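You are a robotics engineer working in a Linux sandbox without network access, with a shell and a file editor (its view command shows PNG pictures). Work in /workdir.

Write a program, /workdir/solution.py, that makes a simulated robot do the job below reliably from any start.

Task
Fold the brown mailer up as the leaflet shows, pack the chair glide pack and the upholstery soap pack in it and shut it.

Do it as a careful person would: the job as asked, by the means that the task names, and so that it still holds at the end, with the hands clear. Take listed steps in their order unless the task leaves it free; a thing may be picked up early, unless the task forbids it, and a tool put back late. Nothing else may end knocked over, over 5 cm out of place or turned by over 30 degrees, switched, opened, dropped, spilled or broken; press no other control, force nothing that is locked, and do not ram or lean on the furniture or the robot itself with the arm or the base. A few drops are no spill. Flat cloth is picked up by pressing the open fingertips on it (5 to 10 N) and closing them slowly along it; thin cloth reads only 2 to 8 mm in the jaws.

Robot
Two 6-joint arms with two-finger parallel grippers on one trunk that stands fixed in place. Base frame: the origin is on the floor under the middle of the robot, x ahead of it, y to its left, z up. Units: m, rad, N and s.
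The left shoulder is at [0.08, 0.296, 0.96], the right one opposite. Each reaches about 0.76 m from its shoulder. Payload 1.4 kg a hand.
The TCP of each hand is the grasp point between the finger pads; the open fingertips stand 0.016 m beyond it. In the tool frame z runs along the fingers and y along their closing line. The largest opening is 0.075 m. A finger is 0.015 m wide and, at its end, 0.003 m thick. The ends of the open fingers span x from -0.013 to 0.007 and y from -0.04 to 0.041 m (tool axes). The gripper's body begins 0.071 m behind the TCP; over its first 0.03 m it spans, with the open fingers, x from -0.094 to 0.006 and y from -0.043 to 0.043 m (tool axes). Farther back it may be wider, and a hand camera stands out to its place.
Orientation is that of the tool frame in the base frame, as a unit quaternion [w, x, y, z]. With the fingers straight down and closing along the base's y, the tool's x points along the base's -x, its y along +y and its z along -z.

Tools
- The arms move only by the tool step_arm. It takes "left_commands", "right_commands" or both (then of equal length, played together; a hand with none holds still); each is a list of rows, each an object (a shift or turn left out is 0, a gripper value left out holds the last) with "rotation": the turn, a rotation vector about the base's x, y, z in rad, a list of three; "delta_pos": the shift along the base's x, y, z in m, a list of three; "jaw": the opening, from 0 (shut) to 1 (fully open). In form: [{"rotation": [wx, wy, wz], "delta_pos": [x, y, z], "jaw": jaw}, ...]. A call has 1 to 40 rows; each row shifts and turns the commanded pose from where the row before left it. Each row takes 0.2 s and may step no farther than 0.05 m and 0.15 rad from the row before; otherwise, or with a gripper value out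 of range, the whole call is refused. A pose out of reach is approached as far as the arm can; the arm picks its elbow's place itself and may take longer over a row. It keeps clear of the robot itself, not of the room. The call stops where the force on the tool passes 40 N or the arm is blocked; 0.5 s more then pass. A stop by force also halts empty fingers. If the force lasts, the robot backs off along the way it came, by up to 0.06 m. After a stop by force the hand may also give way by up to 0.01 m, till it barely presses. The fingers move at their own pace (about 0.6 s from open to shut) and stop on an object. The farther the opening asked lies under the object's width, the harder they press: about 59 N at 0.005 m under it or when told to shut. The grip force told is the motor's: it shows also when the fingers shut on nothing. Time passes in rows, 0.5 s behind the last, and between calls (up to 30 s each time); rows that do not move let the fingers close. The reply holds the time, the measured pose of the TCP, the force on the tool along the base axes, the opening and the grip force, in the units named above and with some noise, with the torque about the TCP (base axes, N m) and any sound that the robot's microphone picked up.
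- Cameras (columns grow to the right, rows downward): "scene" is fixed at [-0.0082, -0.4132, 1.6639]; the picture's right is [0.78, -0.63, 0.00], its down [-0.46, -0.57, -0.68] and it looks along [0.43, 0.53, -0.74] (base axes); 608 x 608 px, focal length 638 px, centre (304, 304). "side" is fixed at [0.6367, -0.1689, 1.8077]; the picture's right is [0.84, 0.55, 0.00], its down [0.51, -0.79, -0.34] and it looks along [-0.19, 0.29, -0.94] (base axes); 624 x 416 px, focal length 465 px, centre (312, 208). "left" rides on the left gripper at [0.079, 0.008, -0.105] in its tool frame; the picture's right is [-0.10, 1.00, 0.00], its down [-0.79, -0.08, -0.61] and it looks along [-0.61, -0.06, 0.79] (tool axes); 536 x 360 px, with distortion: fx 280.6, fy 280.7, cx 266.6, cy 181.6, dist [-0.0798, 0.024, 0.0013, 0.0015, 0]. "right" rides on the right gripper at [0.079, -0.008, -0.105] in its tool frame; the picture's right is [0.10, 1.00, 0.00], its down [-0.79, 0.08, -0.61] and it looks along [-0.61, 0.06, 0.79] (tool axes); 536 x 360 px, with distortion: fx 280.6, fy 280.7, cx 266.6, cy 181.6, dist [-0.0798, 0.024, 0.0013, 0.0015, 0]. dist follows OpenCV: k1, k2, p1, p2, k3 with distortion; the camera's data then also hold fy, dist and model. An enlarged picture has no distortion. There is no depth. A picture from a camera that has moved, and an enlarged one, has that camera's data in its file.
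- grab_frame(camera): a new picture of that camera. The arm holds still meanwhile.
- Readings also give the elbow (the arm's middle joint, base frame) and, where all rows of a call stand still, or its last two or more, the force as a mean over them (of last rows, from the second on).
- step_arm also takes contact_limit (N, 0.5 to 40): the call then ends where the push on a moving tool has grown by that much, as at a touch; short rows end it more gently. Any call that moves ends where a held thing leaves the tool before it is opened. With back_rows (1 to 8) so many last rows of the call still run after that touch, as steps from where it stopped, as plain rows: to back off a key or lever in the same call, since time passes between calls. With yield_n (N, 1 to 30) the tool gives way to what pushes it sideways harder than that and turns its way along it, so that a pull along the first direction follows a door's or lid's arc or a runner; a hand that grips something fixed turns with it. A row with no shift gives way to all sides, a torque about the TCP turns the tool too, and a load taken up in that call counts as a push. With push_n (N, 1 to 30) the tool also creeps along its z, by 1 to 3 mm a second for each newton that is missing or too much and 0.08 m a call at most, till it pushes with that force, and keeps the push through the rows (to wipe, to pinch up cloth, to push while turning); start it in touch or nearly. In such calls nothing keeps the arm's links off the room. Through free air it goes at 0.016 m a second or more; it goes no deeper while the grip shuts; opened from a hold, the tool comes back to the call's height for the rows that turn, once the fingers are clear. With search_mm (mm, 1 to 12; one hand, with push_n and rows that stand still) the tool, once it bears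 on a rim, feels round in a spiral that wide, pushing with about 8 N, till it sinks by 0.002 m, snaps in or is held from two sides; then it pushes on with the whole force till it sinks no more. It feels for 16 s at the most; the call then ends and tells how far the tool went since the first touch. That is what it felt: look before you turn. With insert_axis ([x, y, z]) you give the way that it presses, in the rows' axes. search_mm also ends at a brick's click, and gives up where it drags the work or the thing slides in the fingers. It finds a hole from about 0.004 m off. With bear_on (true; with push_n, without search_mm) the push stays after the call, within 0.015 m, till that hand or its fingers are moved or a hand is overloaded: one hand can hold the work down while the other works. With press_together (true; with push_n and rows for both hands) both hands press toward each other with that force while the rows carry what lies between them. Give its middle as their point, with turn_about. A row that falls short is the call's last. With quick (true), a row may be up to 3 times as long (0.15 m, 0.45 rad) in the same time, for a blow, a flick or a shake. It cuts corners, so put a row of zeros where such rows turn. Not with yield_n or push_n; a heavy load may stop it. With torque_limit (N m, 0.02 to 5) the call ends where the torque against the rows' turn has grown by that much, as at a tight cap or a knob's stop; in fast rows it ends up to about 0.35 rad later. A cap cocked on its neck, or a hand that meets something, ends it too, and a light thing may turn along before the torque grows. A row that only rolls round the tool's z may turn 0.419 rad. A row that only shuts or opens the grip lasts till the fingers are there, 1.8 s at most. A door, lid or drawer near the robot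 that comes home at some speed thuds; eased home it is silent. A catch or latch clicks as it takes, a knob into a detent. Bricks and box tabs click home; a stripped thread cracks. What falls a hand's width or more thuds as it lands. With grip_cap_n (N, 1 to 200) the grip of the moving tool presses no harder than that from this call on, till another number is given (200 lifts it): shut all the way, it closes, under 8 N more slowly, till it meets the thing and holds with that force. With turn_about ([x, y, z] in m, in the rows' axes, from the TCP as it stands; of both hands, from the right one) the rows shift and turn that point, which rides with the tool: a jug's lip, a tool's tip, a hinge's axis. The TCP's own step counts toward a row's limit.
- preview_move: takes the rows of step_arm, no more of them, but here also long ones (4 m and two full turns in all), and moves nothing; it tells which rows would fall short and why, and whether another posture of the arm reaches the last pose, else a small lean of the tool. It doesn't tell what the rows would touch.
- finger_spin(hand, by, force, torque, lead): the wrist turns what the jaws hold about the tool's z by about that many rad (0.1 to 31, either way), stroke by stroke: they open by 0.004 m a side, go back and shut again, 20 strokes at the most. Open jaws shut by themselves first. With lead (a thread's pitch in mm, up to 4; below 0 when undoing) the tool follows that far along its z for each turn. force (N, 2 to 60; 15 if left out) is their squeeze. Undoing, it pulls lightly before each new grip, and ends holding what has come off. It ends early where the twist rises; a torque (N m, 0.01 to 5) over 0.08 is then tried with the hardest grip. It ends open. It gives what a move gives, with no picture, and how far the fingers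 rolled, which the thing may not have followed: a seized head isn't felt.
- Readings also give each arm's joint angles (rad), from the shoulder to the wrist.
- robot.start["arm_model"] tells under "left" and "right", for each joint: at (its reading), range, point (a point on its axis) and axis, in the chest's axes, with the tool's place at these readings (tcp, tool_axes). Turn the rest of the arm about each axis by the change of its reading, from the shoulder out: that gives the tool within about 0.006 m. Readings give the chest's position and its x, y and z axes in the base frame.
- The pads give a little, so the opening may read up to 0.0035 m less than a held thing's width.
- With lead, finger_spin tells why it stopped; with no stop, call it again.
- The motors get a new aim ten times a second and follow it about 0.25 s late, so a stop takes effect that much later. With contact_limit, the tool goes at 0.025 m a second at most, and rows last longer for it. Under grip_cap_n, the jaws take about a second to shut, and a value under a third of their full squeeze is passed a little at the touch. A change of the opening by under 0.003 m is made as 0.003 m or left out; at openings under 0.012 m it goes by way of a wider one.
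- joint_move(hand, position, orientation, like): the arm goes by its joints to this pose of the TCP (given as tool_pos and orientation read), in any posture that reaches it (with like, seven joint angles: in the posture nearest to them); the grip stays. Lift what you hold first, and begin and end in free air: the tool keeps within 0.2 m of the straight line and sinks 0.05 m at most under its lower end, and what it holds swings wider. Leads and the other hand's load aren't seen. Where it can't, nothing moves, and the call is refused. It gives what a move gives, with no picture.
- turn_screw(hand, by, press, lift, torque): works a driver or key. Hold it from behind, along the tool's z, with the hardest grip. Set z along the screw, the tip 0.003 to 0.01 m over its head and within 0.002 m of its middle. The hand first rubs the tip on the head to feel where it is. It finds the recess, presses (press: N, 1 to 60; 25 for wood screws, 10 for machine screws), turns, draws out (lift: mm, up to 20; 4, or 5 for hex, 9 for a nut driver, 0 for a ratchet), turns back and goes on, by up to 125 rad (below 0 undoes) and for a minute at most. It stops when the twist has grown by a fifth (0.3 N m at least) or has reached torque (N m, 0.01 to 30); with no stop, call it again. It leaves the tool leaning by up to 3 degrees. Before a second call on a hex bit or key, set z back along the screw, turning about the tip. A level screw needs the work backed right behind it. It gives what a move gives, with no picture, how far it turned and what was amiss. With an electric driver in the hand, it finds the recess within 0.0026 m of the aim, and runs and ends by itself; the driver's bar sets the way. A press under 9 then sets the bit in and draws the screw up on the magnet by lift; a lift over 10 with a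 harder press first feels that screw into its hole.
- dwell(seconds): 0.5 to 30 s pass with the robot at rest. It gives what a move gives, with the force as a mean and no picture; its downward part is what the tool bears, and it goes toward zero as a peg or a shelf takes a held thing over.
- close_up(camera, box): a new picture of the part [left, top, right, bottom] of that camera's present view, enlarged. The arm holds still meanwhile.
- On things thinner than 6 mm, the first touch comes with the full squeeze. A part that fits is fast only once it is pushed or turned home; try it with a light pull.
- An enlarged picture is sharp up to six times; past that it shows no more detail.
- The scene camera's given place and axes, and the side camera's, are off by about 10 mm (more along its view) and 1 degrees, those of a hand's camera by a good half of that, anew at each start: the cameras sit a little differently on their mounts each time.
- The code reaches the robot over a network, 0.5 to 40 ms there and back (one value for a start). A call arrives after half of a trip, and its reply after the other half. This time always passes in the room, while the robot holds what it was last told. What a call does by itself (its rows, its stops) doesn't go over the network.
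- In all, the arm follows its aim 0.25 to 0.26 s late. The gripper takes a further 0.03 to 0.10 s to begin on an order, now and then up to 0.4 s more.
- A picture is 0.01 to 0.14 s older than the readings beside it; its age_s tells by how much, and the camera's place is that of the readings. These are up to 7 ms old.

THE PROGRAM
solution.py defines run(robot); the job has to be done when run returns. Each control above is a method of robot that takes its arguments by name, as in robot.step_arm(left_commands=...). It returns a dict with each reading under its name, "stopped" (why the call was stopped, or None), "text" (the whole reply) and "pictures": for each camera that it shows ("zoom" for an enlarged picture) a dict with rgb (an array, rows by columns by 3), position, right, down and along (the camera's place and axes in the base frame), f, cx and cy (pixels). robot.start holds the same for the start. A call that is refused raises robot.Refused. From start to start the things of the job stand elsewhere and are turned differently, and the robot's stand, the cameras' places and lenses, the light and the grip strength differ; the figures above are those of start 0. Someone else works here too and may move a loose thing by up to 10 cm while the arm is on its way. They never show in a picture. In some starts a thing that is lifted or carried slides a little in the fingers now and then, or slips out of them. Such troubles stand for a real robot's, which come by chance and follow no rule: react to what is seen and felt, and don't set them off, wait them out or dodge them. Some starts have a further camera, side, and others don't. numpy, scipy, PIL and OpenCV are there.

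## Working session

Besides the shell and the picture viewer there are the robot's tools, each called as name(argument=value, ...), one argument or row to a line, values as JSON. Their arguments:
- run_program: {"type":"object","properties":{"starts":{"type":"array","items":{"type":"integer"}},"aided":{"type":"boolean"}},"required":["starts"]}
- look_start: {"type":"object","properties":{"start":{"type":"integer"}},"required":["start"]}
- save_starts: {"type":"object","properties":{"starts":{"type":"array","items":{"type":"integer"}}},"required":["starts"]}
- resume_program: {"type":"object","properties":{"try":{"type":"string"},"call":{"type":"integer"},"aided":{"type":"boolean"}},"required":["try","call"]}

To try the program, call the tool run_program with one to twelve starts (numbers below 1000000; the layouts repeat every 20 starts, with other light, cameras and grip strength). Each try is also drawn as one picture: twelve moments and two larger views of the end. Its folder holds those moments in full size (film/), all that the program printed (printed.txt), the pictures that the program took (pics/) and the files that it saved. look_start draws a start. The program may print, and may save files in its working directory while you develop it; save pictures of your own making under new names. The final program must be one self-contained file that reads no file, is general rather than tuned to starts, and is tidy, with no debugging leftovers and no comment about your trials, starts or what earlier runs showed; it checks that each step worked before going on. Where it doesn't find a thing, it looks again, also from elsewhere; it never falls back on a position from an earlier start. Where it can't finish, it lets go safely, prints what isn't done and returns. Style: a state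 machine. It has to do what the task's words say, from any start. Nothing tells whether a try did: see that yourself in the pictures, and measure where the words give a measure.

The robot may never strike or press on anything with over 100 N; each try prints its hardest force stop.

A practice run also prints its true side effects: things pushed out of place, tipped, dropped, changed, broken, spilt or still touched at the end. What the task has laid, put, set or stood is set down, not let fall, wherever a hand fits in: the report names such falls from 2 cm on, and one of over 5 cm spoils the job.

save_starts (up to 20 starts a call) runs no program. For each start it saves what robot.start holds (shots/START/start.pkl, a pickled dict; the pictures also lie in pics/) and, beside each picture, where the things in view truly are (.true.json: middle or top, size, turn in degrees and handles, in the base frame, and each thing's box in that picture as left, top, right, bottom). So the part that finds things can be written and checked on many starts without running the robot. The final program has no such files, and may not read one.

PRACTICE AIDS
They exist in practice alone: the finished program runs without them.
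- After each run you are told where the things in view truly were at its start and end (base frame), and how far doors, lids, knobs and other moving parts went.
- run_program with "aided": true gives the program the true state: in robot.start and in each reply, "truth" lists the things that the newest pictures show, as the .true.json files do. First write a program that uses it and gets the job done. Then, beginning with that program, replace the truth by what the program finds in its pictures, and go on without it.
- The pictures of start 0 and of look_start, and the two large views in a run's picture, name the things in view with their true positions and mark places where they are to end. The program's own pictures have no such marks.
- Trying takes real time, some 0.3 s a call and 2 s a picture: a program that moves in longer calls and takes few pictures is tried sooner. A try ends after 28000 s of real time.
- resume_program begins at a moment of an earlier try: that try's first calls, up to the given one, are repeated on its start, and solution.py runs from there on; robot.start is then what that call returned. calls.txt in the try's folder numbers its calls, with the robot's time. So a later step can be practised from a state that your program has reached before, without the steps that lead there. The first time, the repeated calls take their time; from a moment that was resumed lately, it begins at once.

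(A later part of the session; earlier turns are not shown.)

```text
truly, parts that move: brown mailer left back ear turns from 90 (shut) to 0 (open) degrees: 0 at the start, -8.5 to 155.3 on the way, 89.5 at the end; brown mailer left outer wall turns from 90 (shut) to 0 (open) degrees: -0 at the start, -0.2 to 90 on the way, 89.6 at the end; brown mailer back wall turns from 90 (shut) to 0 (open) degrees: -0 at the start, -1.1 to 140.2 on the way, 91 at the end; brown mailer left wall top turns from 90 (shut) to 0 (open) degrees: 0 at the start, 0 to 157.6 on the way, 84 at the end; brown mailer left inner wall turns from 90 (shut) to 0 (open) degrees: 0 at the start, -1.3 to 110.4 on the way, 95.3 at the end; brown mailer left front ear turns from 90 (shut) to 0 (open) degrees: -0 at the start, -0 to 159.7 on the way, 89.5 at the end; brown mailer left lid wing turns from 90 (shut) to 0 (open) degrees: 0 at the start, 0 to 150.4 on the way, 89.1 at the end; brown mailer front wall turns from 90 (shut) to 0 (open) degrees: 0 at the start, 0 to 90.3 on the way, 89.4 at the end
 err(3,-1)y-0.2 rfe:1 lt:50 li:1
  look38 276/346 moved(1,-1)y0.4 lfe=98 | err(3,-1)y-0.8 rfe:1 lfe:96 lt:50 li:1
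[11] fold the left flap call 179 t585
  look39 264/300 moved(0,0)y0.2 lt=70 li=31 | err(3,-0)y-0.6 rfe:1 lt:94 li:2
[12] stand the back wall up for the left wall call 187 t619
  look40 270/320 moved(1,1)y-0.4 B=81 | err(3,-0)y-0.1 B:82 rfe:1 rt:52 lt:94 li:2
[13] lock the left wall call 194 t640
  heard click, click
  look41 206/282 moved(4,2)y-1.2 L=-2 | err(2,-1)y-0.3 rt:54
[14] fold the right back ear call 210 t684
  look42 499/608 moved(-0,2)y-0.1  | err(3,1)y-0.4 
  pinch 2.2 (1,-0,-1)
  look43 244/302 moved(3,-4)y-2.7  | err(1,-0)y-0.8 rt:53
  look44 288/333 moved(-2,1)y0.4 rbe=100 rw=1 | err(0,1)y-0.5 rw:1
[15] fold the right front ear call 230 t749
  look45 282/325 moved(-1,-1)y0.1 rfe=102 | err(1,-0)y-0.4 rfe:100
[16] fold the right flap call 238 t782
  look46 256/296 moved(-1,-0)y0.1 rt=76 ri=31 | err(-0,-0)y-0.3 rt:94 ri:2
[18] lock the right wall call 246 t816
  heard click, click
  look47 216/265 moved(-4,2)y0.8  | err(0,1)y-0.5 
[19] pack the chair glide pack call 261 t856
  look50 416/514 moved(4,4)y0.1  | err(1,2)y0.0 
  pack [ 0.546 -0.153] -70 fit0.92 32 err(3,3,0) y-3
  pack [ 0.543 -0.151] -69 fit0.96 32 err(0,1,0) y-2
  inside True fit0.96 (-38,-1,12) y91  true(-41,-1,12) y91
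  look56 431/516 moved(0,-1)y-0.0  | err(1,1)y0.0 
[20] pack the upholstery soap pack call 286 t918
  pack [ 0.453 -0.13 ] -101 fit0.75 32 err(-1,5,0) y-1
  pack [ 0.447 -0.131] -101 fit0.92 32 err(1,-0,0) y-1
  inside True fit0.96 (27,-1,12) y90  true(23,1,12) y90
  look62 436/514 moved(0,0)y-0.1  | err(1,1)y-0.0 
[21] fold the left wing call 304 t960
  pinch 8.9 (-2,-2,-1)
  look63 211/278 moved(3,2)y-1.8  | err(4,-3)y-0.9 tilt2 
  look64 202/276 moved(2,2)y-0.2 lw=90 | err(5,-2)y-0.1 tilt1 lw:90
[22] fold the tuck flap call 317 t1007
  look65 466/540 moved(-3,2)y0.3  | err(1,1)y0.3 
  pinch 8.9 (2,-0,-0)
  look66 245/283 moved(-3,-0)y0.0  | err(-0,-2)y-0.1 
  pinch 2.2 (0,1,-1)
  look67 246/292 moved(-2,-1)y0.7 T=57 | err(1,-2)y-0.4 
[23] fold the right wing call 336 t1071
  look68 257/306 moved(-1,-1)y-0.2 rw=95 | err(-1,-1)y-0.5 rw:93
[24] shut the lid call 344 t1106
  look69 436/549 moved(0,0)y-0.2  | err(1,-0)y0.3 
  look70 494/569 moved(4,4)y-3.6 L=83 | err(1,0)y-0.3 rt:95 ri:85
[25] press the lid home call 388 t1205
  look71 482/540 moved(0,-1)y0.2 L=86 | err(2,-1)y-0.1 rt:95 ri:85
RESULT []
end L:91 T:88 rw:93 lw:89
calls 395 t1237 real 1637

start 89: the program ran to its end; ended at 1156 s after 378 calls; force stops 0; side effects: none; picture: runs/116_start89/film.png
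truly, at the start (base frame, m): brown mailer middle [0.471, 0.198, 0.742], turned -90.0 degrees; chair glide pack middle [0.703, -0.254, 0.749], turned -159.0 degrees; brown mailer inside top [0.475, 0.198, 0.743], turned -90.0 degrees; upholstery soap pack middle [0.686, -0.116, 0.749], turned -6.0 degrees; green cloth middle [0.403, 0.527, 0.763], its own corners [[0.314, 0.554, 0.742], [0.399, 0.488, 0.741], [0.333, 0.481, 0.747], [0.495, 0.652, 0.745]], 22% lying open; sticky roll middle [0.55, 0.555, 0.79], turned -90.0 degrees; brown mailer left inner wall middle [0.472, 0.392, 0.741], turned to 0.0 degrees (shut 90.0, open 0.0); teal lint roller middle [0.55, 0.455, 0.832], turned -90.0 degrees; brown mailer left front ear middle [0.385, 0.313, 0.742], turned to -0.0 degrees (shut 90.0, open 0.0); brown mailer left wall top middle [0.471, 0.357, 0.742], turned to 0.0 degrees (shut 90.0, open 0.0); brown mailer left outer wall middle [0.471, 0.323, 0.742], turned to -0.0 degrees (shut 90.0, open 0.0); white tray middle [0.435, -0.235, 0.752], turned -90.0 degrees; clear cover middle [0.635, 0.525, 0.8], turned -90.0 degrees; brown mailer left back ear middle [0.558, 0.312, 0.742], turned to 0.0 degrees (shut 90.0, open 0.0); click-on cap middle [0.64, 0.435, 0.746], turned -90.0 degrees; brown mailer front wall middle [0.383, 0.198, 0.742], turned to 0.0 degrees (shut 90.0, open 0.0)
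truly, at the end (base frame, m): brown mailer middle [0.44, 0.074, 0.741], turned -89.0 degrees; chair glide pack middle [0.437, 0.111, 0.752], turned -178.0 degrees; brown mailer inside top [0.444, 0.074, 0.743], turned -89.0 degrees; upholstery soap pack middle [0.438, 0.046, 0.752], turned 2.0 degrees; brown mailer left wall top middle [0.439, 0.164, 0.805], turned to 86.1 degrees (shut 90.0, open 0.0); brown mailer right wall top middle [0.441, -0.016, 0.805], turned to 87.3 degrees (shut 90.0, open 0.0); brown mailer left outer wall middle [0.439, 0.167, 0.773], turned to 89.6 degrees (shut 90.0, open 0.0); brown mailer left front ear middle [0.407, 0.164, 0.772], turned to 89.5 degrees (shut 90.0, open 0.0); brown mailer left lid wing middle [0.44, 0.156, 0.779], turned to 89.1 degrees (shut 90.0, open 0.0); brown mailer left inner wall middle [0.439, 0.16, 0.774], turned to 93.2 degrees (shut 90.0, open 0.0); brown mailer right outer wall middle [0.441, -0.02, 0.773], turned to 89.6 degrees (shut 90.0, open 0.0); brown mailer right front ear middle [0.409, -0.016, 0.772], turned to 89.8 degrees (shut 90.0, open 0.0); brown mailer right lid wing middle [0.442, -0.008, 0.779], turned to 89.1 degrees (shut 90.0, open 0.0); brown mailer right inner wall middle [0.441, -0.012, 0.774], turned to 92.0 degrees (shut 90.0, open 0.0); brown mailer left back ear middle [0.47, 0.164, 0.771], turned to 89.5 degrees (shut 90.0, open 0.0); brown mailer right back ear middle [0.472, -0.016, 0.771], turned to 90.0 degrees (shut 90.0, open 0.0)
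truly, parts that move: brown mailer left inner wall turns from 90 (shut) to 0 (open) degrees: 0 at the start, -1.2 to 109.5 on the way, 93.2 at the end; brown mailer left front ear turns from 90 (shut) to 0 (open) degrees: -0 at the start, -0 to 159.9 on the way, 89.5 at the end; brown mailer left wall top turns from 90 (shut) to 0 (open) degrees: 0 at the start, 0 to 157.1 on the way, 86.1 at the end; brown mailer left outer wall turns from 90 (shut) to 0 (open) degrees: -0 at the start, -0.2 to 89.9 on the way, 89.6 at the end; brown mailer left back ear turns from 90 (shut) to 0 (open) degrees: 0 at the start, -7.8 to 155.6 on the way, 89.5 at the end; brown mailer front wall turns from 90 (shut) to 0 (open) degrees: 0 at the start, 0 to 90.7 on the way, 89.3 at the end; brown mailer right inner wall turns from 90 (shut) to 0 (open) degrees: 0 at the start, 0 to 106.3 on the way, 92 at the end; brown mailer back wall turns from 90 (shut) to 0 (open) degrees: 0 at the start, -0.7 to 139.9 on the way, 91.1 at the end
the tool; the commanded pose is now the measured one
  heard click, click
  look39 247/279 moved(4,-0)y-0.3  | err(1,-0)y0.4 ri:1
[14] fold the right back ear call 188 t599
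  ! right row 1 (row 1: the arm can't take that pose from this posture; short by 0.0 m and 0.052 rad
  look40 541/617 moved(1,-1)y-0.3 rt=59 ri=-15 | err(0,1)y0.0 rt:46 ri:1
  pinch 2.2 (1,1,1)
  look41 223/292 moved(5,1)y-0.7 rw=4 rt=52 ri=-9 | err(0,-2)y1.3 rt:46 ri:1
  look42 232/306 moved(-2,0)y0.1 rbe=100 rw=5 | err(-1,-2)y1.3 rw:-0 ri:1
[15] fold the right front ear call 209 t666
  look43 227/288 moved(-0,-1)y-0.2 rfe=101 rw=1 | err(-0,-2)y1.2 rfe:94 ri:1
[16] fold the right flap call 217 t699
  look44 227/285 moved(-1,-0)y0.2 rt=119 ri=-23 | err(-2,-2)y1.3 rfe:94 ri:2
[18] lock the right wall call 225 t732
  heard click, click
  look45 210/258 moved(-5,2)y1.1  | err(-2,-1)y0.4 
[19] pack the chair glide pack call 240 t775
  look48 419/510 moved(1,1)y0.1  | err(0,1)y1.1 
  pack [ 0.704 -0.267] -161 fit0.61 39 err(-8,22,0) y-2
  pack [ 0.696 -0.243] 24 fit0.97 39 err(9,3,0) y3
  pack [ 0.696 -0.243] 24 fit0.97 39 err(9,3,0) y3
  pack [ 0.696 -0.244] 23 fit0.97 39 err(7,2,0) y2
  inside True fit0.96 (-37,-4,12) y90  true(-35,-3,12) y91
  look55 415/500 moved(0,-0)y0.1  | err(0,1)y1.2 
[20] pack the upholstery soap pack call 267 t835
  pack [ 0.679 -0.081] -5 fit0.89 42 err(3,31,0) y1
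  pack [ 0.679 -0.11 ] 173 fit0.93 42 err(-6,-2,0) y-1
  pack [ 0.679 -0.11 ] 173 fit0.93 42 err(-6,-2,0) y-1
  pack [ 0.679 -0.111] 173 fit0.94 42 err(-6,-2,0) y-1
  inside True fit0.96 (28,-4,12) y89  true(28,-3,12) y91
  look62 428/498 moved(0,0)y-0.0  | err(1,1)y1.1 
[21] fold the left wing call 287 t878
  pinch 8.8 (-0,-0,5)
  look63 225/290 moved(2,-2)y0.3  | err(3,-1)y0.3 tilt1 
  look64 273/328 moved(4,3)y-1.5 lw=91 | err(2,-0)y0.7 tilt1 lw:86
[22] fold the tuck flap call 300 t923
  look65 462/526 moved(-2,1)y0.2  | err(1,1)y1.0 
  pinch 8.8 (2,0,1)
  look66 226/294 moved(0,1)y1.1 rw=-4 | err(-3,-1)y1.1 tilt2 lw:86
  pinch 2.1 (2,2,4)
  look67 213/259 moved(-6,2)y0.7 T=55 | err(-3,-0)y0.8 tilt1 
[23] fold the right wing call 319 t990
  look68 216/284 moved(-2,0)y0.5 rw=92 | err(-2,-0)y1.3 tilt1 rw:88
[24] shut the lid call 327 t1026
  look69 453/552 moved(-0,-1)y-0.8  | err(-0,-0)y0.5 
  look70 561/610 moved(0,0)y-0.3 L=86 | err(-0,0)y0.2 
[25] press the lid home call 371 t1124
  look71 556/608 moved(-1,-1)y0.2 L=86 | err(-1,-0)y0.4 
RESULT []
end L:91 T:88 rw:89 lw:89
calls 378 t1156 real 1542

start 90: the program ran to its end; ended at 1197 s after 385 calls; force stops 0; side effects: none; picture: runs/116_start90/film.png
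truly, at the start (base frame, m): brown mailer middle [0.357, 0.26, 0.741], turned -91.0 degrees; chair glide pack middle [0.608, -0.143, 0.749], turned 125.0 degrees; brown mailer inside top [0.361, 0.26, 0.743], turned -91.0 degrees; upholstery soap pack middle [0.599, -0.032, 0.749], turned 128.0 degrees; brown mailer front wall middle [0.269, 0.261, 0.741], turned to 0.0 degrees (shut 90.0, open 0.0); brown mailer right front ear middle [0.269, 0.146, 0.741], turned to -0.0 degrees (shut 90.0, open 0.0); brown mailer right outer wall middle [0.355, 0.135, 0.741], turned to -0.0 degrees (shut 90.0, open 0.0); brown mailer left front ear middle [0.271, 0.376, 0.741], turned to -0.0 degrees (shut 90.0, open 0.0); brown mailer back wall middle [0.445, 0.259, 0.741], turned to -0.0 degrees (shut 90.0, open 0.0); brown mailer left outer wall middle [0.358, 0.385, 0.741], turned to -0.0 degrees (shut 90.0, open 0.0); brown mailer right wall top middle [0.355, 0.1, 0.741], turned to 0.0 degrees (shut 90.0, open 0.0); brown mailer right back ear middle [0.442, 0.144, 0.741], turned to 0.0 degrees (shut 90.0, open 0.0); brown mailer left wall top middle [0.358, 0.42, 0.741], turned to 0.0 degrees (shut 90.0, open 0.0); brown mailer left back ear middle [0.444, 0.374, 0.741], turned to 0.0 degrees (shut 90.0, open 0.0); brown mailer right inner wall middle [0.355, 0.066, 0.741], turned to 0.0 degrees (shut 90.0, open 0.0); brown mailer left inner wall middle [0.358, 0.454, 0.741], turned to 0.0 degrees (shut 90.0, open 0.0)
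truly, at the end (base frame, m): brown mailer middle [0.426, 0.214, 0.741], turned -89.0 degrees; chair glide pack middle [0.428, 0.259, 0.752], turned -180.0 degrees; upholstery soap pack middle [0.43, 0.191, 0.752], turned -179.0 degrees; brown mailer right wall top middle [0.427, 0.124, 0.804], turned to 94.1 degrees (shut 90.0, open 0.0); brown mailer left wall top middle [0.425, 0.304, 0.805], turned to 87.4 degrees (shut 90.0, open 0.0); brown mailer right outer wall middle [0.428, 0.121, 0.773], turned to 89.6 degrees (shut 90.0, open 0.0); brown mailer left outer wall middle [0.425, 0.308, 0.773], turned to 89.6 degrees (shut 90.0, open 0.0); brown mailer left front ear middle [0.393, 0.304, 0.772], turned to 89.5 degrees (shut 90.0, open 0.0); brown mailer right inner wall middle [0.427, 0.127, 0.773], turned to 86.1 degrees (shut 90.0, open 0.0); brown mailer right lid wing middle [0.429, 0.133, 0.779], turned to 92.1 degrees (shut 90.0, open 0.0); brown mailer left lid wing middle [0.426, 0.297, 0.779], turned to 89.1 degrees (shut 90.0, open 0.0); brown mailer left inner wall middle [0.425, 0.301, 0.774], turned to 91.9 degrees (shut 90.0, open 0.0); brown mailer left back ear middle [0.456, 0.305, 0.771], turned to 89.5 degrees (shut 90.0, open 0.0); white tray middle [0.385, -0.076, 0.752], turned -89.0 degrees; brown mailer lid middle [0.427, 0.214, 0.802], turned to 91.5 degrees (shut 90.0, open 0.0); brown mailer tuck flap middle [0.373, 0.213, 0.772], turned to 88.1 degrees (shut 90.0, open 0.0)
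truly, parts that move: brown mailer front wall turns from 90 (shut) to 0 (open) degrees: 0 at the start, 0 to 91 on the way, 89.4 at the end; brown mailer right front ear turns from 90 (shut) to 0 (open) degrees: -0 at the start, -0 to 163.6 on the way, 89.9 at the end; brown mailer right outer wall turns from 90 (shut) to 0 (open) degrees: -0 at the start, -0 to 90.5 on the way, 89.6 at the end; brown mailer left front ear turns from 90 (shut) to 0 (open) degrees: -0 at the start, -0 to 168 on the way, 89.5 at the end; brown mailer back wall turns from 90 (shut) to 0 (open) degrees: -0 at the start, -0.8 to 139.9 on the way, 91 at the end; brown mailer left outer wall turns from 90 (shut) to 0 (open) degrees: -0 at the start, -0.1 to 89.9 on the way, 89.6 at the end; brown mailer right wall top turns from 90 (shut) to 0 (open) degrees: 0 at the start, 0 to 157.1 on the way, 94.1 at the end; brown mailer right back ear turns from 90 (shut) to 0 (open) degrees: 0 at the start, -7.8 to 163.6 on the way, 90 at the end
 err(2,-1)y0.1 B:82 rt:48 ri:1 lt:94 li:2
[13] lock the left wall call 171 t559
  stop stopped in row 6 (left hand): the held thing left the tool; the commanded pose is now the measured one
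  heard click, click
  look39 250/310 moved(5,-0)y0.1  | err(2,-1)y0.2 rt:48 ri:1
[14] fold the right back ear call 188 t602
  look40 563/672 moved(-1,2)y0.1 rt=41 | err(0,1)y0.3 rt:48 ri:1
  pinch 2.2 (1,2,1)
  look41 306/362 moved(3,3)y0.4 rt=50 ri=-3 | err(1,-1)y0.3 
  look42 309/368 moved(-1,0)y-0.2 rbe=100 rw=0 | err(1,-1)y0.1 rw:-1 ri:1
[15] fold the right front ear call 207 t665
  look43 317/366 moved(-0,1)y-0.1 rfe=102 | err(0,-0)y-0.0 rfe:98 rt:48 ri:1
[16] fold the right flap call 215 t698
  look44 308/353 moved(-1,0)y-0.0 rt=122 ri=-24 | err(-0,0)y-0.0 ri:2
[18] lock the right wall call 223 t730
  heard click, click
  look45 235/277 moved(-4,-0)y0.3  | err(-1,0)y0.3 
[19] pack the chair glide pack call 238 t771
  look48 460/555 moved(1,3)y1.1  | err(-1,0)y0.1 
  pack [ 0.614 -0.144] -54 fit0.91 32 err(2,3,0) y0
  pack [ 0.612 -0.146] -54 fit0.99 32 err(3,1,0) y1
  inside True fit0.97 (-43,-0,12) y87  true(-41,3,12) y89
  look54 400/464 moved(1,1)y-0.1  | err(-0,0)y1.1 
[20] pack the upholstery soap pack call 263 t831
  pack [ 0.599 -0.032] -51 fit0.79 None err(-2,-0,0) y1
  pack [ 0.579 -0.051] -28 fit0.74 27 err(2,2,0) y1
  pack [ 0.58  -0.053] -26 fit0.89 32 err(4,0,0) y3
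  inside True fit0.97 (23,1,12) y89  true(24,2,12) y89
  look61 382/455 moved(-0,1)y-0.1  | err(-0,1)y1.0 
[21] fold the left wing call 285 t882
  pinch 8.9 (-2,-1,-2)
  look62 302/347 moved(8,0)y-1.1  | err(3,-3)y-0.6 
  look63 247/301 moved(2,-1)y0.6 lw=47 | err(2,-2)y0.0 lw:43
[21] fold the left wing call 299 t932
  look64 292/364 moved(1,1)y-0.7 T=-11 lw=87 | err(3,-2)y-0.7 lw:87
[22] fold the tuck flap call 307 t965
  look65 504/613 moved(-2,1)y-0.3 T=-15 | err(-0,0)y-0.0 
  pinch 8.9 (0,-1,-1)
  look66 206/296 moved(0,-2)y0.8 T=3 | err(-3,-2)y0.7 tilt2 lw:83
  pinch 2.2 (-0,2,1)
  look67 278/336 moved(-5,2)y0.4 T=56 lw=92 | err(-2,-2)y0.1 tilt1 lw:83
[23] fold the right wing call 326 t1033
  look68 285/357 moved(1,1)y-0.2 rw=95 | err(-1,-1)y-0.2 tilt1 rw:92 lw:83
[24] shut the lid call 334 t1067
  look69 544/634 moved(1,0)y-0.1 lw=86 | err(-1,-1)y-0.3 
  look70 513/611 moved(0,0)y0.1 L=86 | err(-0,-0)y-0.2 rt:94 ri:86
[25] press the lid home call 378 t1164
  look71 501/607 moved(0,0)y0.1 L=86 | err(-0,-0)y-0.1 rt:94 ri:86
RESULT []
end L:92 T:88 rw:92 lw:89
calls 385 t1197 real 1684

start 94: the program ran to its end; ended at 1158 s after 376 calls; force stops 0; side effects: none; picture: runs/116_start94/film.png
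truly, at the start (base frame, m): brown mailer middle [0.314, 0.233, 0.741], turned -125.0 degrees; chair glide pack middle [0.588, -0.175, 0.749], turned 80.0 degrees; brown mailer inside top [0.318, 0.231, 0.743], turned -125.0 degrees; upholstery soap pack middle [0.453, -0.119, 0.749], turned 110.0 degrees; brown mailer left outer wall middle [0.386, 0.335, 0.741], turned to -0.0 degrees (shut 90.0, open 0.0); brown mailer back wall middle [0.387, 0.182, 0.741], turned to -0.0 degrees (shut 90.0, open 0.0); brown mailer front wall middle [0.242, 0.283, 0.741], turned to 0.0 degrees (shut 90.0, open 0.0); brown mailer left back ear middle [0.451, 0.277, 0.741], turned to 0.0 degrees (shut 90.0, open 0.0); brown mailer left wall top middle [0.406, 0.364, 0.741], turned to 0.0 degrees (shut 90.0, open 0.0); brown mailer left front ear middle [0.309, 0.377, 0.741], turned to -0.0 degrees (shut 90.0, open 0.0); brown mailer left inner wall middle [0.426, 0.392, 0.741], turned to 0.0 degrees (shut 90.0, open 0.0); brown mailer right outer wall middle [0.243, 0.13, 0.741], turned to -0.0 degrees (shut 90.0, open 0.0); brown mailer lid middle [0.457, 0.133, 0.741], turned to -0.0 degrees (shut 90.0, open 0.0); brown mailer right back ear middle [0.319, 0.089, 0.741], turned to 0.0 degrees (shut 90.0, open 0.0); brown mailer left lid wing middle [0.518, 0.219, 0.741], turned to 0.0 degrees (shut 90.0, open 0.0); brown mailer right front ear middle [0.177, 0.188, 0.741], turned to -0.0 degrees (shut 90.0, open 0.0)
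truly, at the end (base frame, m): brown mailer middle [0.427, 0.168, 0.741], turned -93.0 degrees; chair glide pack middle [0.429, 0.21, 0.752], turned -3.0 degrees; brown mailer inside top [0.431, 0.168, 0.743], turned -93.0 degrees; upholstery soap pack middle [0.426, 0.138, 0.752], turned 0.0 degrees; brown mailer right wall top middle [0.422, 0.078, 0.804], turned to 94.9 degrees (shut 90.0, open 0.0); brown mailer left wall top middle [0.431, 0.258, 0.805], turned to 85.6 degrees (shut 90.0, open 0.0); brown mailer right outer wall middle [0.422, 0.075, 0.773], turned to 89.6 degrees (shut 90.0, open 0.0); brown mailer left outer wall middle [0.432, 0.261, 0.773], turned to 89.6 degrees (shut 90.0, open 0.0); brown mailer left front ear middle [0.4, 0.26, 0.772], turned to 89.5 degrees (shut 90.0, open 0.0); brown mailer right front ear middle [0.39, 0.08, 0.772], turned to 89.5 degrees (shut 90.0, open 0.0); brown mailer left lid wing middle [0.432, 0.25, 0.779], turned to 89.1 degrees (shut 90.0, open 0.0); brown mailer left inner wall middle [0.431, 0.254, 0.774], turned to 93.7 degrees (shut 90.0, open 0.0); brown mailer right inner wall middle [0.422, 0.081, 0.773], turned to 85.2 degrees (shut 90.0, open 0.0); brown mailer right lid wing middle [0.423, 0.087, 0.779], turned to 92.8 degrees (shut 90.0, open 0.0); brown mailer right back ear middle [0.453, 0.077, 0.771], turned to 89.5 degrees (shut 90.0, open 0.0); brown mailer left back ear middle [0.462, 0.257, 0.771], turned to 89.5 degrees (shut 90.0, open 0.0)
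truly, parts that move: brown mailer left outer wall turns from 90 (shut) to 0 (open) degrees: -0 at the start, -0.2 to 89.9 on the way, 89.6 at the end; brown mailer back wall turns from 90 (shut) to 0 (open) degrees: -0 at the start, -0.5 to 139.5 on the way, 91.2 at the end; brown mailer front wall turns from 90 (shut) to 0 (open) degrees: 0 at the start, 0 to 90.2 on the way, 89.2 at the end; brown mailer left back ear turns from 90 (shut) to 0 (open) degrees: 0 at the start, -7 to 156.8 on the way, 89.5 at the end; brown mailer left wall top turns from 90 (shut) to 0 (open) degrees: 0 at the start, 0 to 157 on the way, 85.6 at the end; brown mailer left front ear turns from 90 (shut) to 0 (open) degrees: -0 at the start, -0 to 164.4 on the way, 89.5 at the end; brown mailer left inner wall turns from 90 (shut) to 0 (open) degrees: 0 at the start, -1.1 to 110.1 on the way, 93.7 at the end; brown mailer right outer wall turns from 90 (shut) to 0 (open) degrees: -0 at the start, -0 to 90.5 on the way, 89.6 at the end
ack wall up for the left wall call 164 t537
  look38 319/352 moved(1,0)y-0.7 B=81 lt=62 li=36 | err(2,-2)y0.4 B:81 rt:48 lt:94 li:2
[13] lock the left wall call 171 t558
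  stop stopped in row 6 (left hand): the held thing left the tool; the commanded pose is now the measured one
  heard click, click
  look39 285/340 moved(6,0)y0.1 L=-3 | err(1,-1)y0.5 
[14] fold the right back ear call 188 t601
  look40 601/694 moved(-2,2)y0.2  | err(-0,1)y0.7 
  pinch 2.2 (-0,-1,1)
  look41 284/334 moved(5,1)y-0.9 rt=50 ri=-3 | err(-0,-2)y0.1 
  look42 289/343 moved(-1,-0)y0.1 rbe=100 rw=2 | err(-0,-2)y0.2 rw:-0 ri:1
[15] fold the right front ear call 208 t665
  look43 279/338 moved(-1,0)y-0.4 rfe=101 | err(-1,-1)y0.9 rfe:98 ri:1
[16] fold the right flap call 216 t698
  look44 275/319 moved(-0,0)y0.1 rt=83 ri=22 | err(-0,-1)y-0.1 ri:2
[18] lock the right wall call 224 t731
  stop stopped in row 6 (right hand): the held thing left the tool; the commanded pose is now the measured one
  heard click, click
  look45 222/267 moved(-5,2)y1.2  | err(-2,-0)y0.2 
[19] pack the chair glide pack call 241 t772
  look48 511/598 moved(-1,2)y-0.4  | err(-1,1)y0.3 
  pack [ 0.586 -0.185] -101 fit1.00 32 err(-0,3,0) y0
  pack [ 0.586 -0.181] -101 fit0.97 32 err(-4,3,0) y-0
  inside True fit0.94 (-38,-3,12) y93  true(-38,-2,12) y92
  look54 510/601 moved(1,1)y0.1  | err(-1,1)y0.4 
[20] pack the upholstery soap pack call 266 t832
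  pack [ 0.455 -0.124] -72 fit0.82 32 err(0,6,0) y-1
  pack [ 0.451 -0.124] -74 fit0.88 32 err(-1,3,0) y-3
  inside True fit0.94 (23,1,12) y90  true(24,0,12) y93
  look60 503/597 moved(-0,0)y0.0  | err(-1,1)y0.4 
[21] fold the left wing call 284 t876
  pinch 8.8 (-2,-2,1)
  look61 289/334 moved(8,3)y-1.0  | err(1,-2)y-0.3 
  look62 282/353 moved(0,0)y-0.4 lw=90 | err(2,-2)y0.3 lw:90
[22] fold the tuck flap call 298 t925
  look63 510/611 moved(-2,3)y0.3  | err(-0,0)y0.6 
  pinch 8.8 (1,1,1)
  look64 223/303 moved(-1,-4)y-0.0  | err(-4,-3)y0.9 tilt1 lw:84
  pinch 2.2 (0,-0,1)
  look65 277/339 moved(-4,-0)y0.4 T=56 rw=-5 | err(-4,-3)y1.3 tilt1 
[23] fold the right wing call 317 t990
  look66 293/367 moved(0,-1)y-0.2 rw=89 | err(-4,-3)y1.1 tilt1 rw:93
[24] shut the lid call 325 t1026
  look67 533/643 moved(1,3)y-0.8 rw=96 | err(-2,0)y0.3 
  look68 552/605 moved(4,4)y-3.0 L=87 | err(-0,-1)y0.3 rt:95 ri:85
[25] press the lid home call 369 t1125
  look69 533/617 moved(-1,0)y0.2 L=86 | err(-1,-1)y0.5 rt:95 ri:85
RESULT []
end L:91 T:88 rw:93 lw:89
calls 376 t1158 real 1554

start 98: the program ran to its end; ended at 1186 s after 384 calls; force stops 0; side effects: none; picture: runs/116_start98/film.png
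truly, at the start (base frame, m): brown mailer middle [0.347, 0.141, 0.741], turned -60.0 degrees; chair glide pack middle [0.639, -0.157, 0.749], turned -97.0 degrees; brown mailer inside top [0.35, 0.143, 0.743], turned -60.0 degrees; upholstery soap pack middle [0.511, -0.151, 0.749], turned 91.0 degrees; brown mailer front wall middle [0.271, 0.097, 0.741], turned to 0.0 degrees (shut 90.0, open 0.0); brown mailer left front ear middle [0.214, 0.197, 0.741], turned to -0.0 degrees (shut 90.0, open 0.0); brown mailer left outer wall middle [0.284, 0.249, 0.741], turned to -0.0 degrees (shut 90.0, open 0.0); brown mailer right front ear middle [0.329, -0.002, 0.741], turned to -0.0 degrees (shut 90.0, open 0.0); brown mailer back wall middle [0.423, 0.185, 0.741], turned to -0.0 degrees (shut 90.0, open 0.0); brown mailer right outer wall middle [0.409, 0.032, 0.741], turned to -0.0 degrees (shut 90.0, open 0.0); brown mailer left wall top middle [0.266, 0.279, 0.741], turned to 0.0 degrees (shut 90.0, open 0.0); brown mailer left back ear middle [0.364, 0.284, 0.741], turned to 0.0 degrees (shut 90.0, open 0.0); brown mailer right wall top middle [0.427, 0.002, 0.741], turned to 0.0 degrees (shut 90.0, open 0.0); brown mailer right back ear middle [0.479, 0.085, 0.741], turned to 0.0 degrees (shut 90.0, open 0.0); brown mailer left inner wall middle [0.249, 0.309, 0.741], turned to 0.0 degrees (shut 90.0, open 0.0); brown mailer right inner wall middle [0.444, -0.027, 0.741], turned to 0.0 degrees (shut 90.0, open 0.0)
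truly, at the end (base frame, m): brown mailer middle [0.423, 0.072, 0.741], turned -88.0 degrees; chair glide pack middle [0.423, 0.112, 0.752], turned -178.0 degrees; brown mailer inside top [0.427, 0.072, 0.743], turned -88.0 degrees; upholstery soap pack middle [0.427, 0.046, 0.752], turned 4.0 degrees; brown mailer left wall top middle [0.421, 0.162, 0.805], turned to 85.5 degrees (shut 90.0, open 0.0); brown mailer right wall top middle [0.426, -0.018, 0.805], turned to 88.5 degrees (shut 90.0, open 0.0); brown mailer left outer wall middle [0.421, 0.166, 0.773], turned to 89.6 degrees (shut 90.0, open 0.0); brown mailer right outer wall middle [0.426, -0.021, 0.773], turned to 89.6 degrees (shut 90.0, open 0.0); brown mailer left front ear middle [0.389, 0.161, 0.772], turned to 89.5 degrees (shut 90.0, open 0.0); brown mailer right front ear middle [0.394, -0.019, 0.772], turned to 90.0 degrees (shut 90.0, open 0.0); brown mailer left lid wing middle [0.422, 0.154, 0.779], turned to 89.1 degrees (shut 90.0, open 0.0); brown mailer right lid wing middle [0.427, -0.01, 0.779], turned to 88.8 degrees (shut 90.0, open 0.0); brown mailer left inner wall middle [0.421, 0.158, 0.774], turned to 93.8 degrees (shut 90.0, open 0.0); brown mailer right inner wall middle [0.426, -0.014, 0.774], turned to 91.0 degrees (shut 90.0, open 0.0); brown mailer left back ear middle [0.452, 0.163, 0.771], turned to 89.5 degrees (shut 90.0, open 0.0); brown mailer right back ear middle [0.457, -0.017, 0.771], turned to 90.0 degrees (shut 90.0, open 0.0)
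truly, parts that move: brown mailer front wall turns from 90 (shut) to 0 (open) degrees: 0 at the start, 0 to 90.5 on the way, 89.3 at the end; brown mailer left front ear turns from 90 (shut) to 0 (open) degrees: -0 at the start, -0 to 157.5 on the way, 89.5 at the end; brown mailer left outer wall turns from 90 (shut) to 0 (open) degrees: -0 at the start, -0.2 to 89.9 on the way, 89.6 at the end; brown mailer right front ear turns from 90 (shut) to 0 (open) degrees: -0 at the start, -0 to 162.4 on the way, 90 at the end; brown mailer back wall turns from 90 (shut) to 0 (open) degrees: -0 at the start, -0.7 to 140.8 on the way, 91.1 at the end; brown mailer right outer wall turns from 90 (shut) to 0 (open) degrees: -0 at the start, -0 to 90.5 on the way, 89.6 at the end; brown mailer left wall top turns from 90 (shut) to 0 (open) degrees: 0 at the start, -0.2 to 157.4 on the way, 85.5 at the end; brown mailer left back ear turns from 90 (shut) to 0 (open) degrees: 0 at the start, -9.7 to 155.2 on the way, 89.5 at the end
lt=74 li=31 | err(3,-2)y-0.2 ri:1 lt:94 li:2
[12] stand the back wall up for the left wall call 170 t555
  look39 315/385 moved(1,1)y-0.7 B=82 | err(3,-1)y-0.9 B:82 ri:1 lt:94 li:2
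[13] lock the left wall call 177 t576
  heard click, click
  look40 276/371 moved(2,-1)y-0.2 L=-2 | err(2,-2)y-0.1 ri:1
[14] fold the right back ear call 193 t621
  look41 573/654 moved(-1,1)y-0.0 rt=48 ri=-3 | err(2,0)y-0.1 
  pinch 2.3 (-3,1,3)
  look42 284/343 moved(5,4)y-0.5 rt=52 | err(2,-2)y-0.6 ri:1
  look43 292/343 moved(-2,1)y0.0 rbe=101 rw=-1 | err(-0,0)y-0.6 rw:-0 ri:1
[15] fold the right front ear call 213 t686
  look44 281/330 moved(-0,-0)y-0.2 rfe=99 | err(1,0)y-0.8 rfe:97 ri:1
[16] fold the right flap call 221 t719
  look45 277/327 moved(0,-0)y0.1 rt=105 | err(1,-0)y-0.7 rt:94 ri:2
[18] lock the right wall call 229 t751
  stop stopped in row 6 (right hand): the held thing left the tool; the commanded pose is now the measured one
  heard click, click
  look46 212/259 moved(-2,3)y0.9  | err(0,0)y0.2 
[19] pack the chair glide pack call 246 t795
  look49 462/578 moved(-2,-1)y0.3  | err(1,-0)y0.2 
  pack [ 0.662 -0.159] -90 fit0.90 None err(0,17,0) y7
  pack [ 0.631 -0.164] -97 fit0.86 32 err(4,7,0) y13
  pack [ 0.622 -0.157] 69 fit0.94 32 err(0,4,0) y0
  inside True fit0.92 (-42,1,12) y90  true(-41,1,12) y91
  look56 481/584 moved(-1,1)y0.1  | err(1,-0)y-0.7 
[20] pack the upholstery soap pack call 275 t867
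  pack [ 0.516 -0.154] -89 fit0.83 32 err(2,-1,0) y-0
  pack [ 0.517 -0.151] -91 fit0.93 32 err(-1,0,0) y-3
  inside True fit0.95 (27,2,12) y93  true(26,3,12) y93
  look62 468/580 moved(1,-0)y-0.1  | err(2,-0)y-0.8 
[21] fold the left wing call 293 t909
  pinch 8.6 (0,-2,1)
  look63 232/313 moved(2,-1)y-1.0  | err(5,-2)y-1.1 tilt2 
  look64 277/341 moved(4,4)y-1.4 T=-1 lw=93 | err(4,-0)y-1.5 tilt2 lw:85
[22] fold the tuck flap call 306 t956
  look65 491/595 moved(-2,0)y0.8  | err(1,-0)y-0.7 
  pinch 8.9 (2,0,3)
  look66 249/313 moved(-1,1)y1.0 T=9 rw=-7 | err(-2,-2)y0.9 tilt1 rw:-0
  pinch 2.0 (3,-3,-2)
  look67 258/302 moved(-4,1)y0.6 T=55 | err(-1,-2)y0.5 tilt1 rw:-0
[23] fold the right wing call 325 t1023
  look68 279/330 moved(-1,-0)y0.7 rw=90 | err(-2,-2)y0.2 tilt1 rw:86
[24] shut the lid call 333 t1057
  look69 511/619 moved(2,1)y-0.9  | err(0,0)y0.3 
  look70 535/618 moved(-0,0)y0.0 L=86 | err(1,0)y-0.7 
[25] press the lid home call 377 t1154
  look71 543/626 moved(1,0)y0.1 L=86 | err(1,0)y-0.6 
RESULT []
end L:91 T:88 rw:89 lw:89
calls 384 t1186 real 1563

start 100: the program ran to its end; ended at 1272 s after 413 calls; force stops 0; side effects: none; picture: runs/116_start100/film.png
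truly, at the start (base frame, m): brown mailer middle [0.347, 0.242, 0.741], turned -117.0 degrees; chair glide pack middle [0.566, -0.201, 0.749], turned 147.0 degrees; brown mailer inside top [0.35, 0.24, 0.743], turned -117.0 degrees; upholstery soap pack middle [0.547, -0.025, 0.749], turned 93.0 degrees; brown mailer back wall middle [0.425, 0.201, 0.741], turned to -0.0 degrees (shut 90.0, open 0.0); brown mailer front wall middle [0.269, 0.282, 0.741], turned to 0.0 degrees (shut 90.0, open 0.0); brown mailer right outer wall middle [0.29, 0.13, 0.741], turned to -0.0 degrees (shut 90.0, open 0.0); brown mailer right back ear middle [0.371, 0.1, 0.741], turned to 0.0 degrees (shut 90.0, open 0.0); brown mailer left outer wall middle [0.404, 0.353, 0.741], turned to -0.0 degrees (shut 90.0, open 0.0); brown mailer left back ear middle [0.476, 0.304, 0.741], turned to 0.0 degrees (shut 90.0, open 0.0); brown mailer right front ear middle [0.217, 0.179, 0.741], turned to -0.0 degrees (shut 90.0, open 0.0); brown mailer right wall top middle [0.274, 0.099, 0.741], turned to 0.0 degrees (shut 90.0, open 0.0); brown mailer lid middle [0.502, 0.162, 0.741], turned to -0.0 degrees (shut 90.0, open 0.0); brown mailer left front ear middle [0.322, 0.383, 0.741], turned to -0.0 degrees (shut 90.0, open 0.0); brown mailer left wall top middle [0.42, 0.384, 0.741], turned to 0.0 degrees (shut 90.0, open 0.0); brown mailer right lid wing middle [0.454, 0.068, 0.741], turned to 0.0 degrees (shut 90.0, open 0.0)
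truly, at the end (base frame, m): brown mailer middle [0.422, 0.17, 0.741], turned -88.0 degrees; chair glide pack middle [0.422, 0.214, 0.752], turned -180.0 degrees; brown mailer inside top [0.426, 0.17, 0.743], turned -88.0 degrees; upholstery soap pack middle [0.426, 0.145, 0.752], turned 3.0 degrees; brown mailer left wall top middle [0.419, 0.26, 0.805], turned to 86.1 degrees (shut 90.0, open 0.0); brown mailer right wall top middle [0.424, 0.08, 0.805], turned to 88.6 degrees (shut 90.0, open 0.0); brown mailer left outer wall middle [0.419, 0.263, 0.773], turned to 89.6 degrees (shut 90.0, open 0.0); brown mailer right outer wall middle [0.424, 0.076, 0.773], turned to 89.6 degrees (shut 90.0, open 0.0); brown mailer left front ear middle [0.387, 0.259, 0.772], turned to 89.5 degrees (shut 90.0, open 0.0); brown mailer left lid wing middle [0.421, 0.252, 0.779], turned to 88.8 degrees (shut 90.0, open 0.0); brown mailer left inner wall middle [0.419, 0.256, 0.774], turned to 93.5 degrees (shut 90.0, open 0.0); brown mailer right front ear middle [0.392, 0.079, 0.772], turned to 90.0 degrees (shut 90.0, open 0.0); brown mailer right lid wing middle [0.425, 0.087, 0.779], turned to 89.1 degrees (shut 90.0, open 0.0); brown mailer right inner wall middle [0.424, 0.083, 0.774], turned to 90.8 degrees (shut 90.0, open 0.0); brown mailer right back ear middle [0.455, 0.081, 0.771], turned to 90.1 degrees (shut 90.0, open 0.0); white tray middle [0.335, -0.135, 0.752], turned -90.0 degrees
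truly, parts that move: brown mailer back wall turns from 90 (shut) to 0 (open) degrees: -0 at the start, -0.7 to 140.9 on the way, 91 at the end; brown mailer front wall turns from 90 (shut) to 0 (open) degrees: 0 at the start, 0 to 90.6 on the way, 89.4 at the end; brown mailer right outer wall turns from 90 (shut) to 0 (open) degrees: -0 at the start, -0 to 90.5 on the way, 89.6 at the end; brown mailer right back ear turns from 90 (shut) to 0 (open) degrees: 0 at the start, -9.9 to 162.5 on the way, 90.1 at the end; brown mailer left outer wall turns from 90 (shut) to 0 (open) degrees: -0 at the start, -0.1 to 89.9 on the way, 89.6 at the end; brown mailer left back ear turns from 90 (shut) to 0 (open) degrees: 0 at the start, -9.9 to 160 on the way, 89.5 at the end; brown mailer right front ear turns from 90 (shut) to 0 (open) degrees: -0 at the start, -0 to 167.4 on the way, 90 at the end; brown mailer right wall top turns from 90 (shut) to 0 (open) degrees: 0 at the start, 0 to 157 on the way, 88.6 at the end
ri:1 lt:93 li:5
[13] lock the left wall call 199 t631
  stop stopped in row 6 (left hand): the held thing left the tool; the commanded pose is now the measured one
  heard click, click
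  look43 256/313 moved(4,-1)y0.1 L=-2 | err(2,-1)y0.0 rt:45 ri:1
[14] fold the right back ear call 216 t676
  look44 546/650 moved(-2,1)y-0.1  | err(1,-0)y-0.1 rt:45 ri:1
  pinch 2.1 (0,0,1)
  look45 301/358 moved(5,5)y0.3 rt=43 ri=2 | err(1,-2)y0.2 
  look46 298/360 moved(-1,-1)y-0.7 rbe=103 rw=-0 | err(1,-1)y-0.4 rw:-0
[15] fold the right front ear call 236 t741
  look47 285/354 moved(-2,-0)y-0.1 rfe=101 | err(0,-1)y0.4 rfe:100
[16] fold the right flap call 244 t774
  look48 292/335 moved(-1,1)y0.0 rt=77 ri=27 | err(-1,-1)y-0.6 ri:2
[18] lock the right wall call 252 t808
  stop stopped in row 6 (right hand): the held thing left the tool; the commanded pose is now the measured one
  heard click, click
  look49 237/305 moved(-5,3)y0.9  | err(-0,0)y0.3 
[19] pack the chair glide pack call 270 t854
  look52 418/546 moved(0,-0)y1.0  | err(-1,0)y-0.2 
  pack [ 0.575 -0.202] -32 fit0.83 32 err(5,2,0) y1
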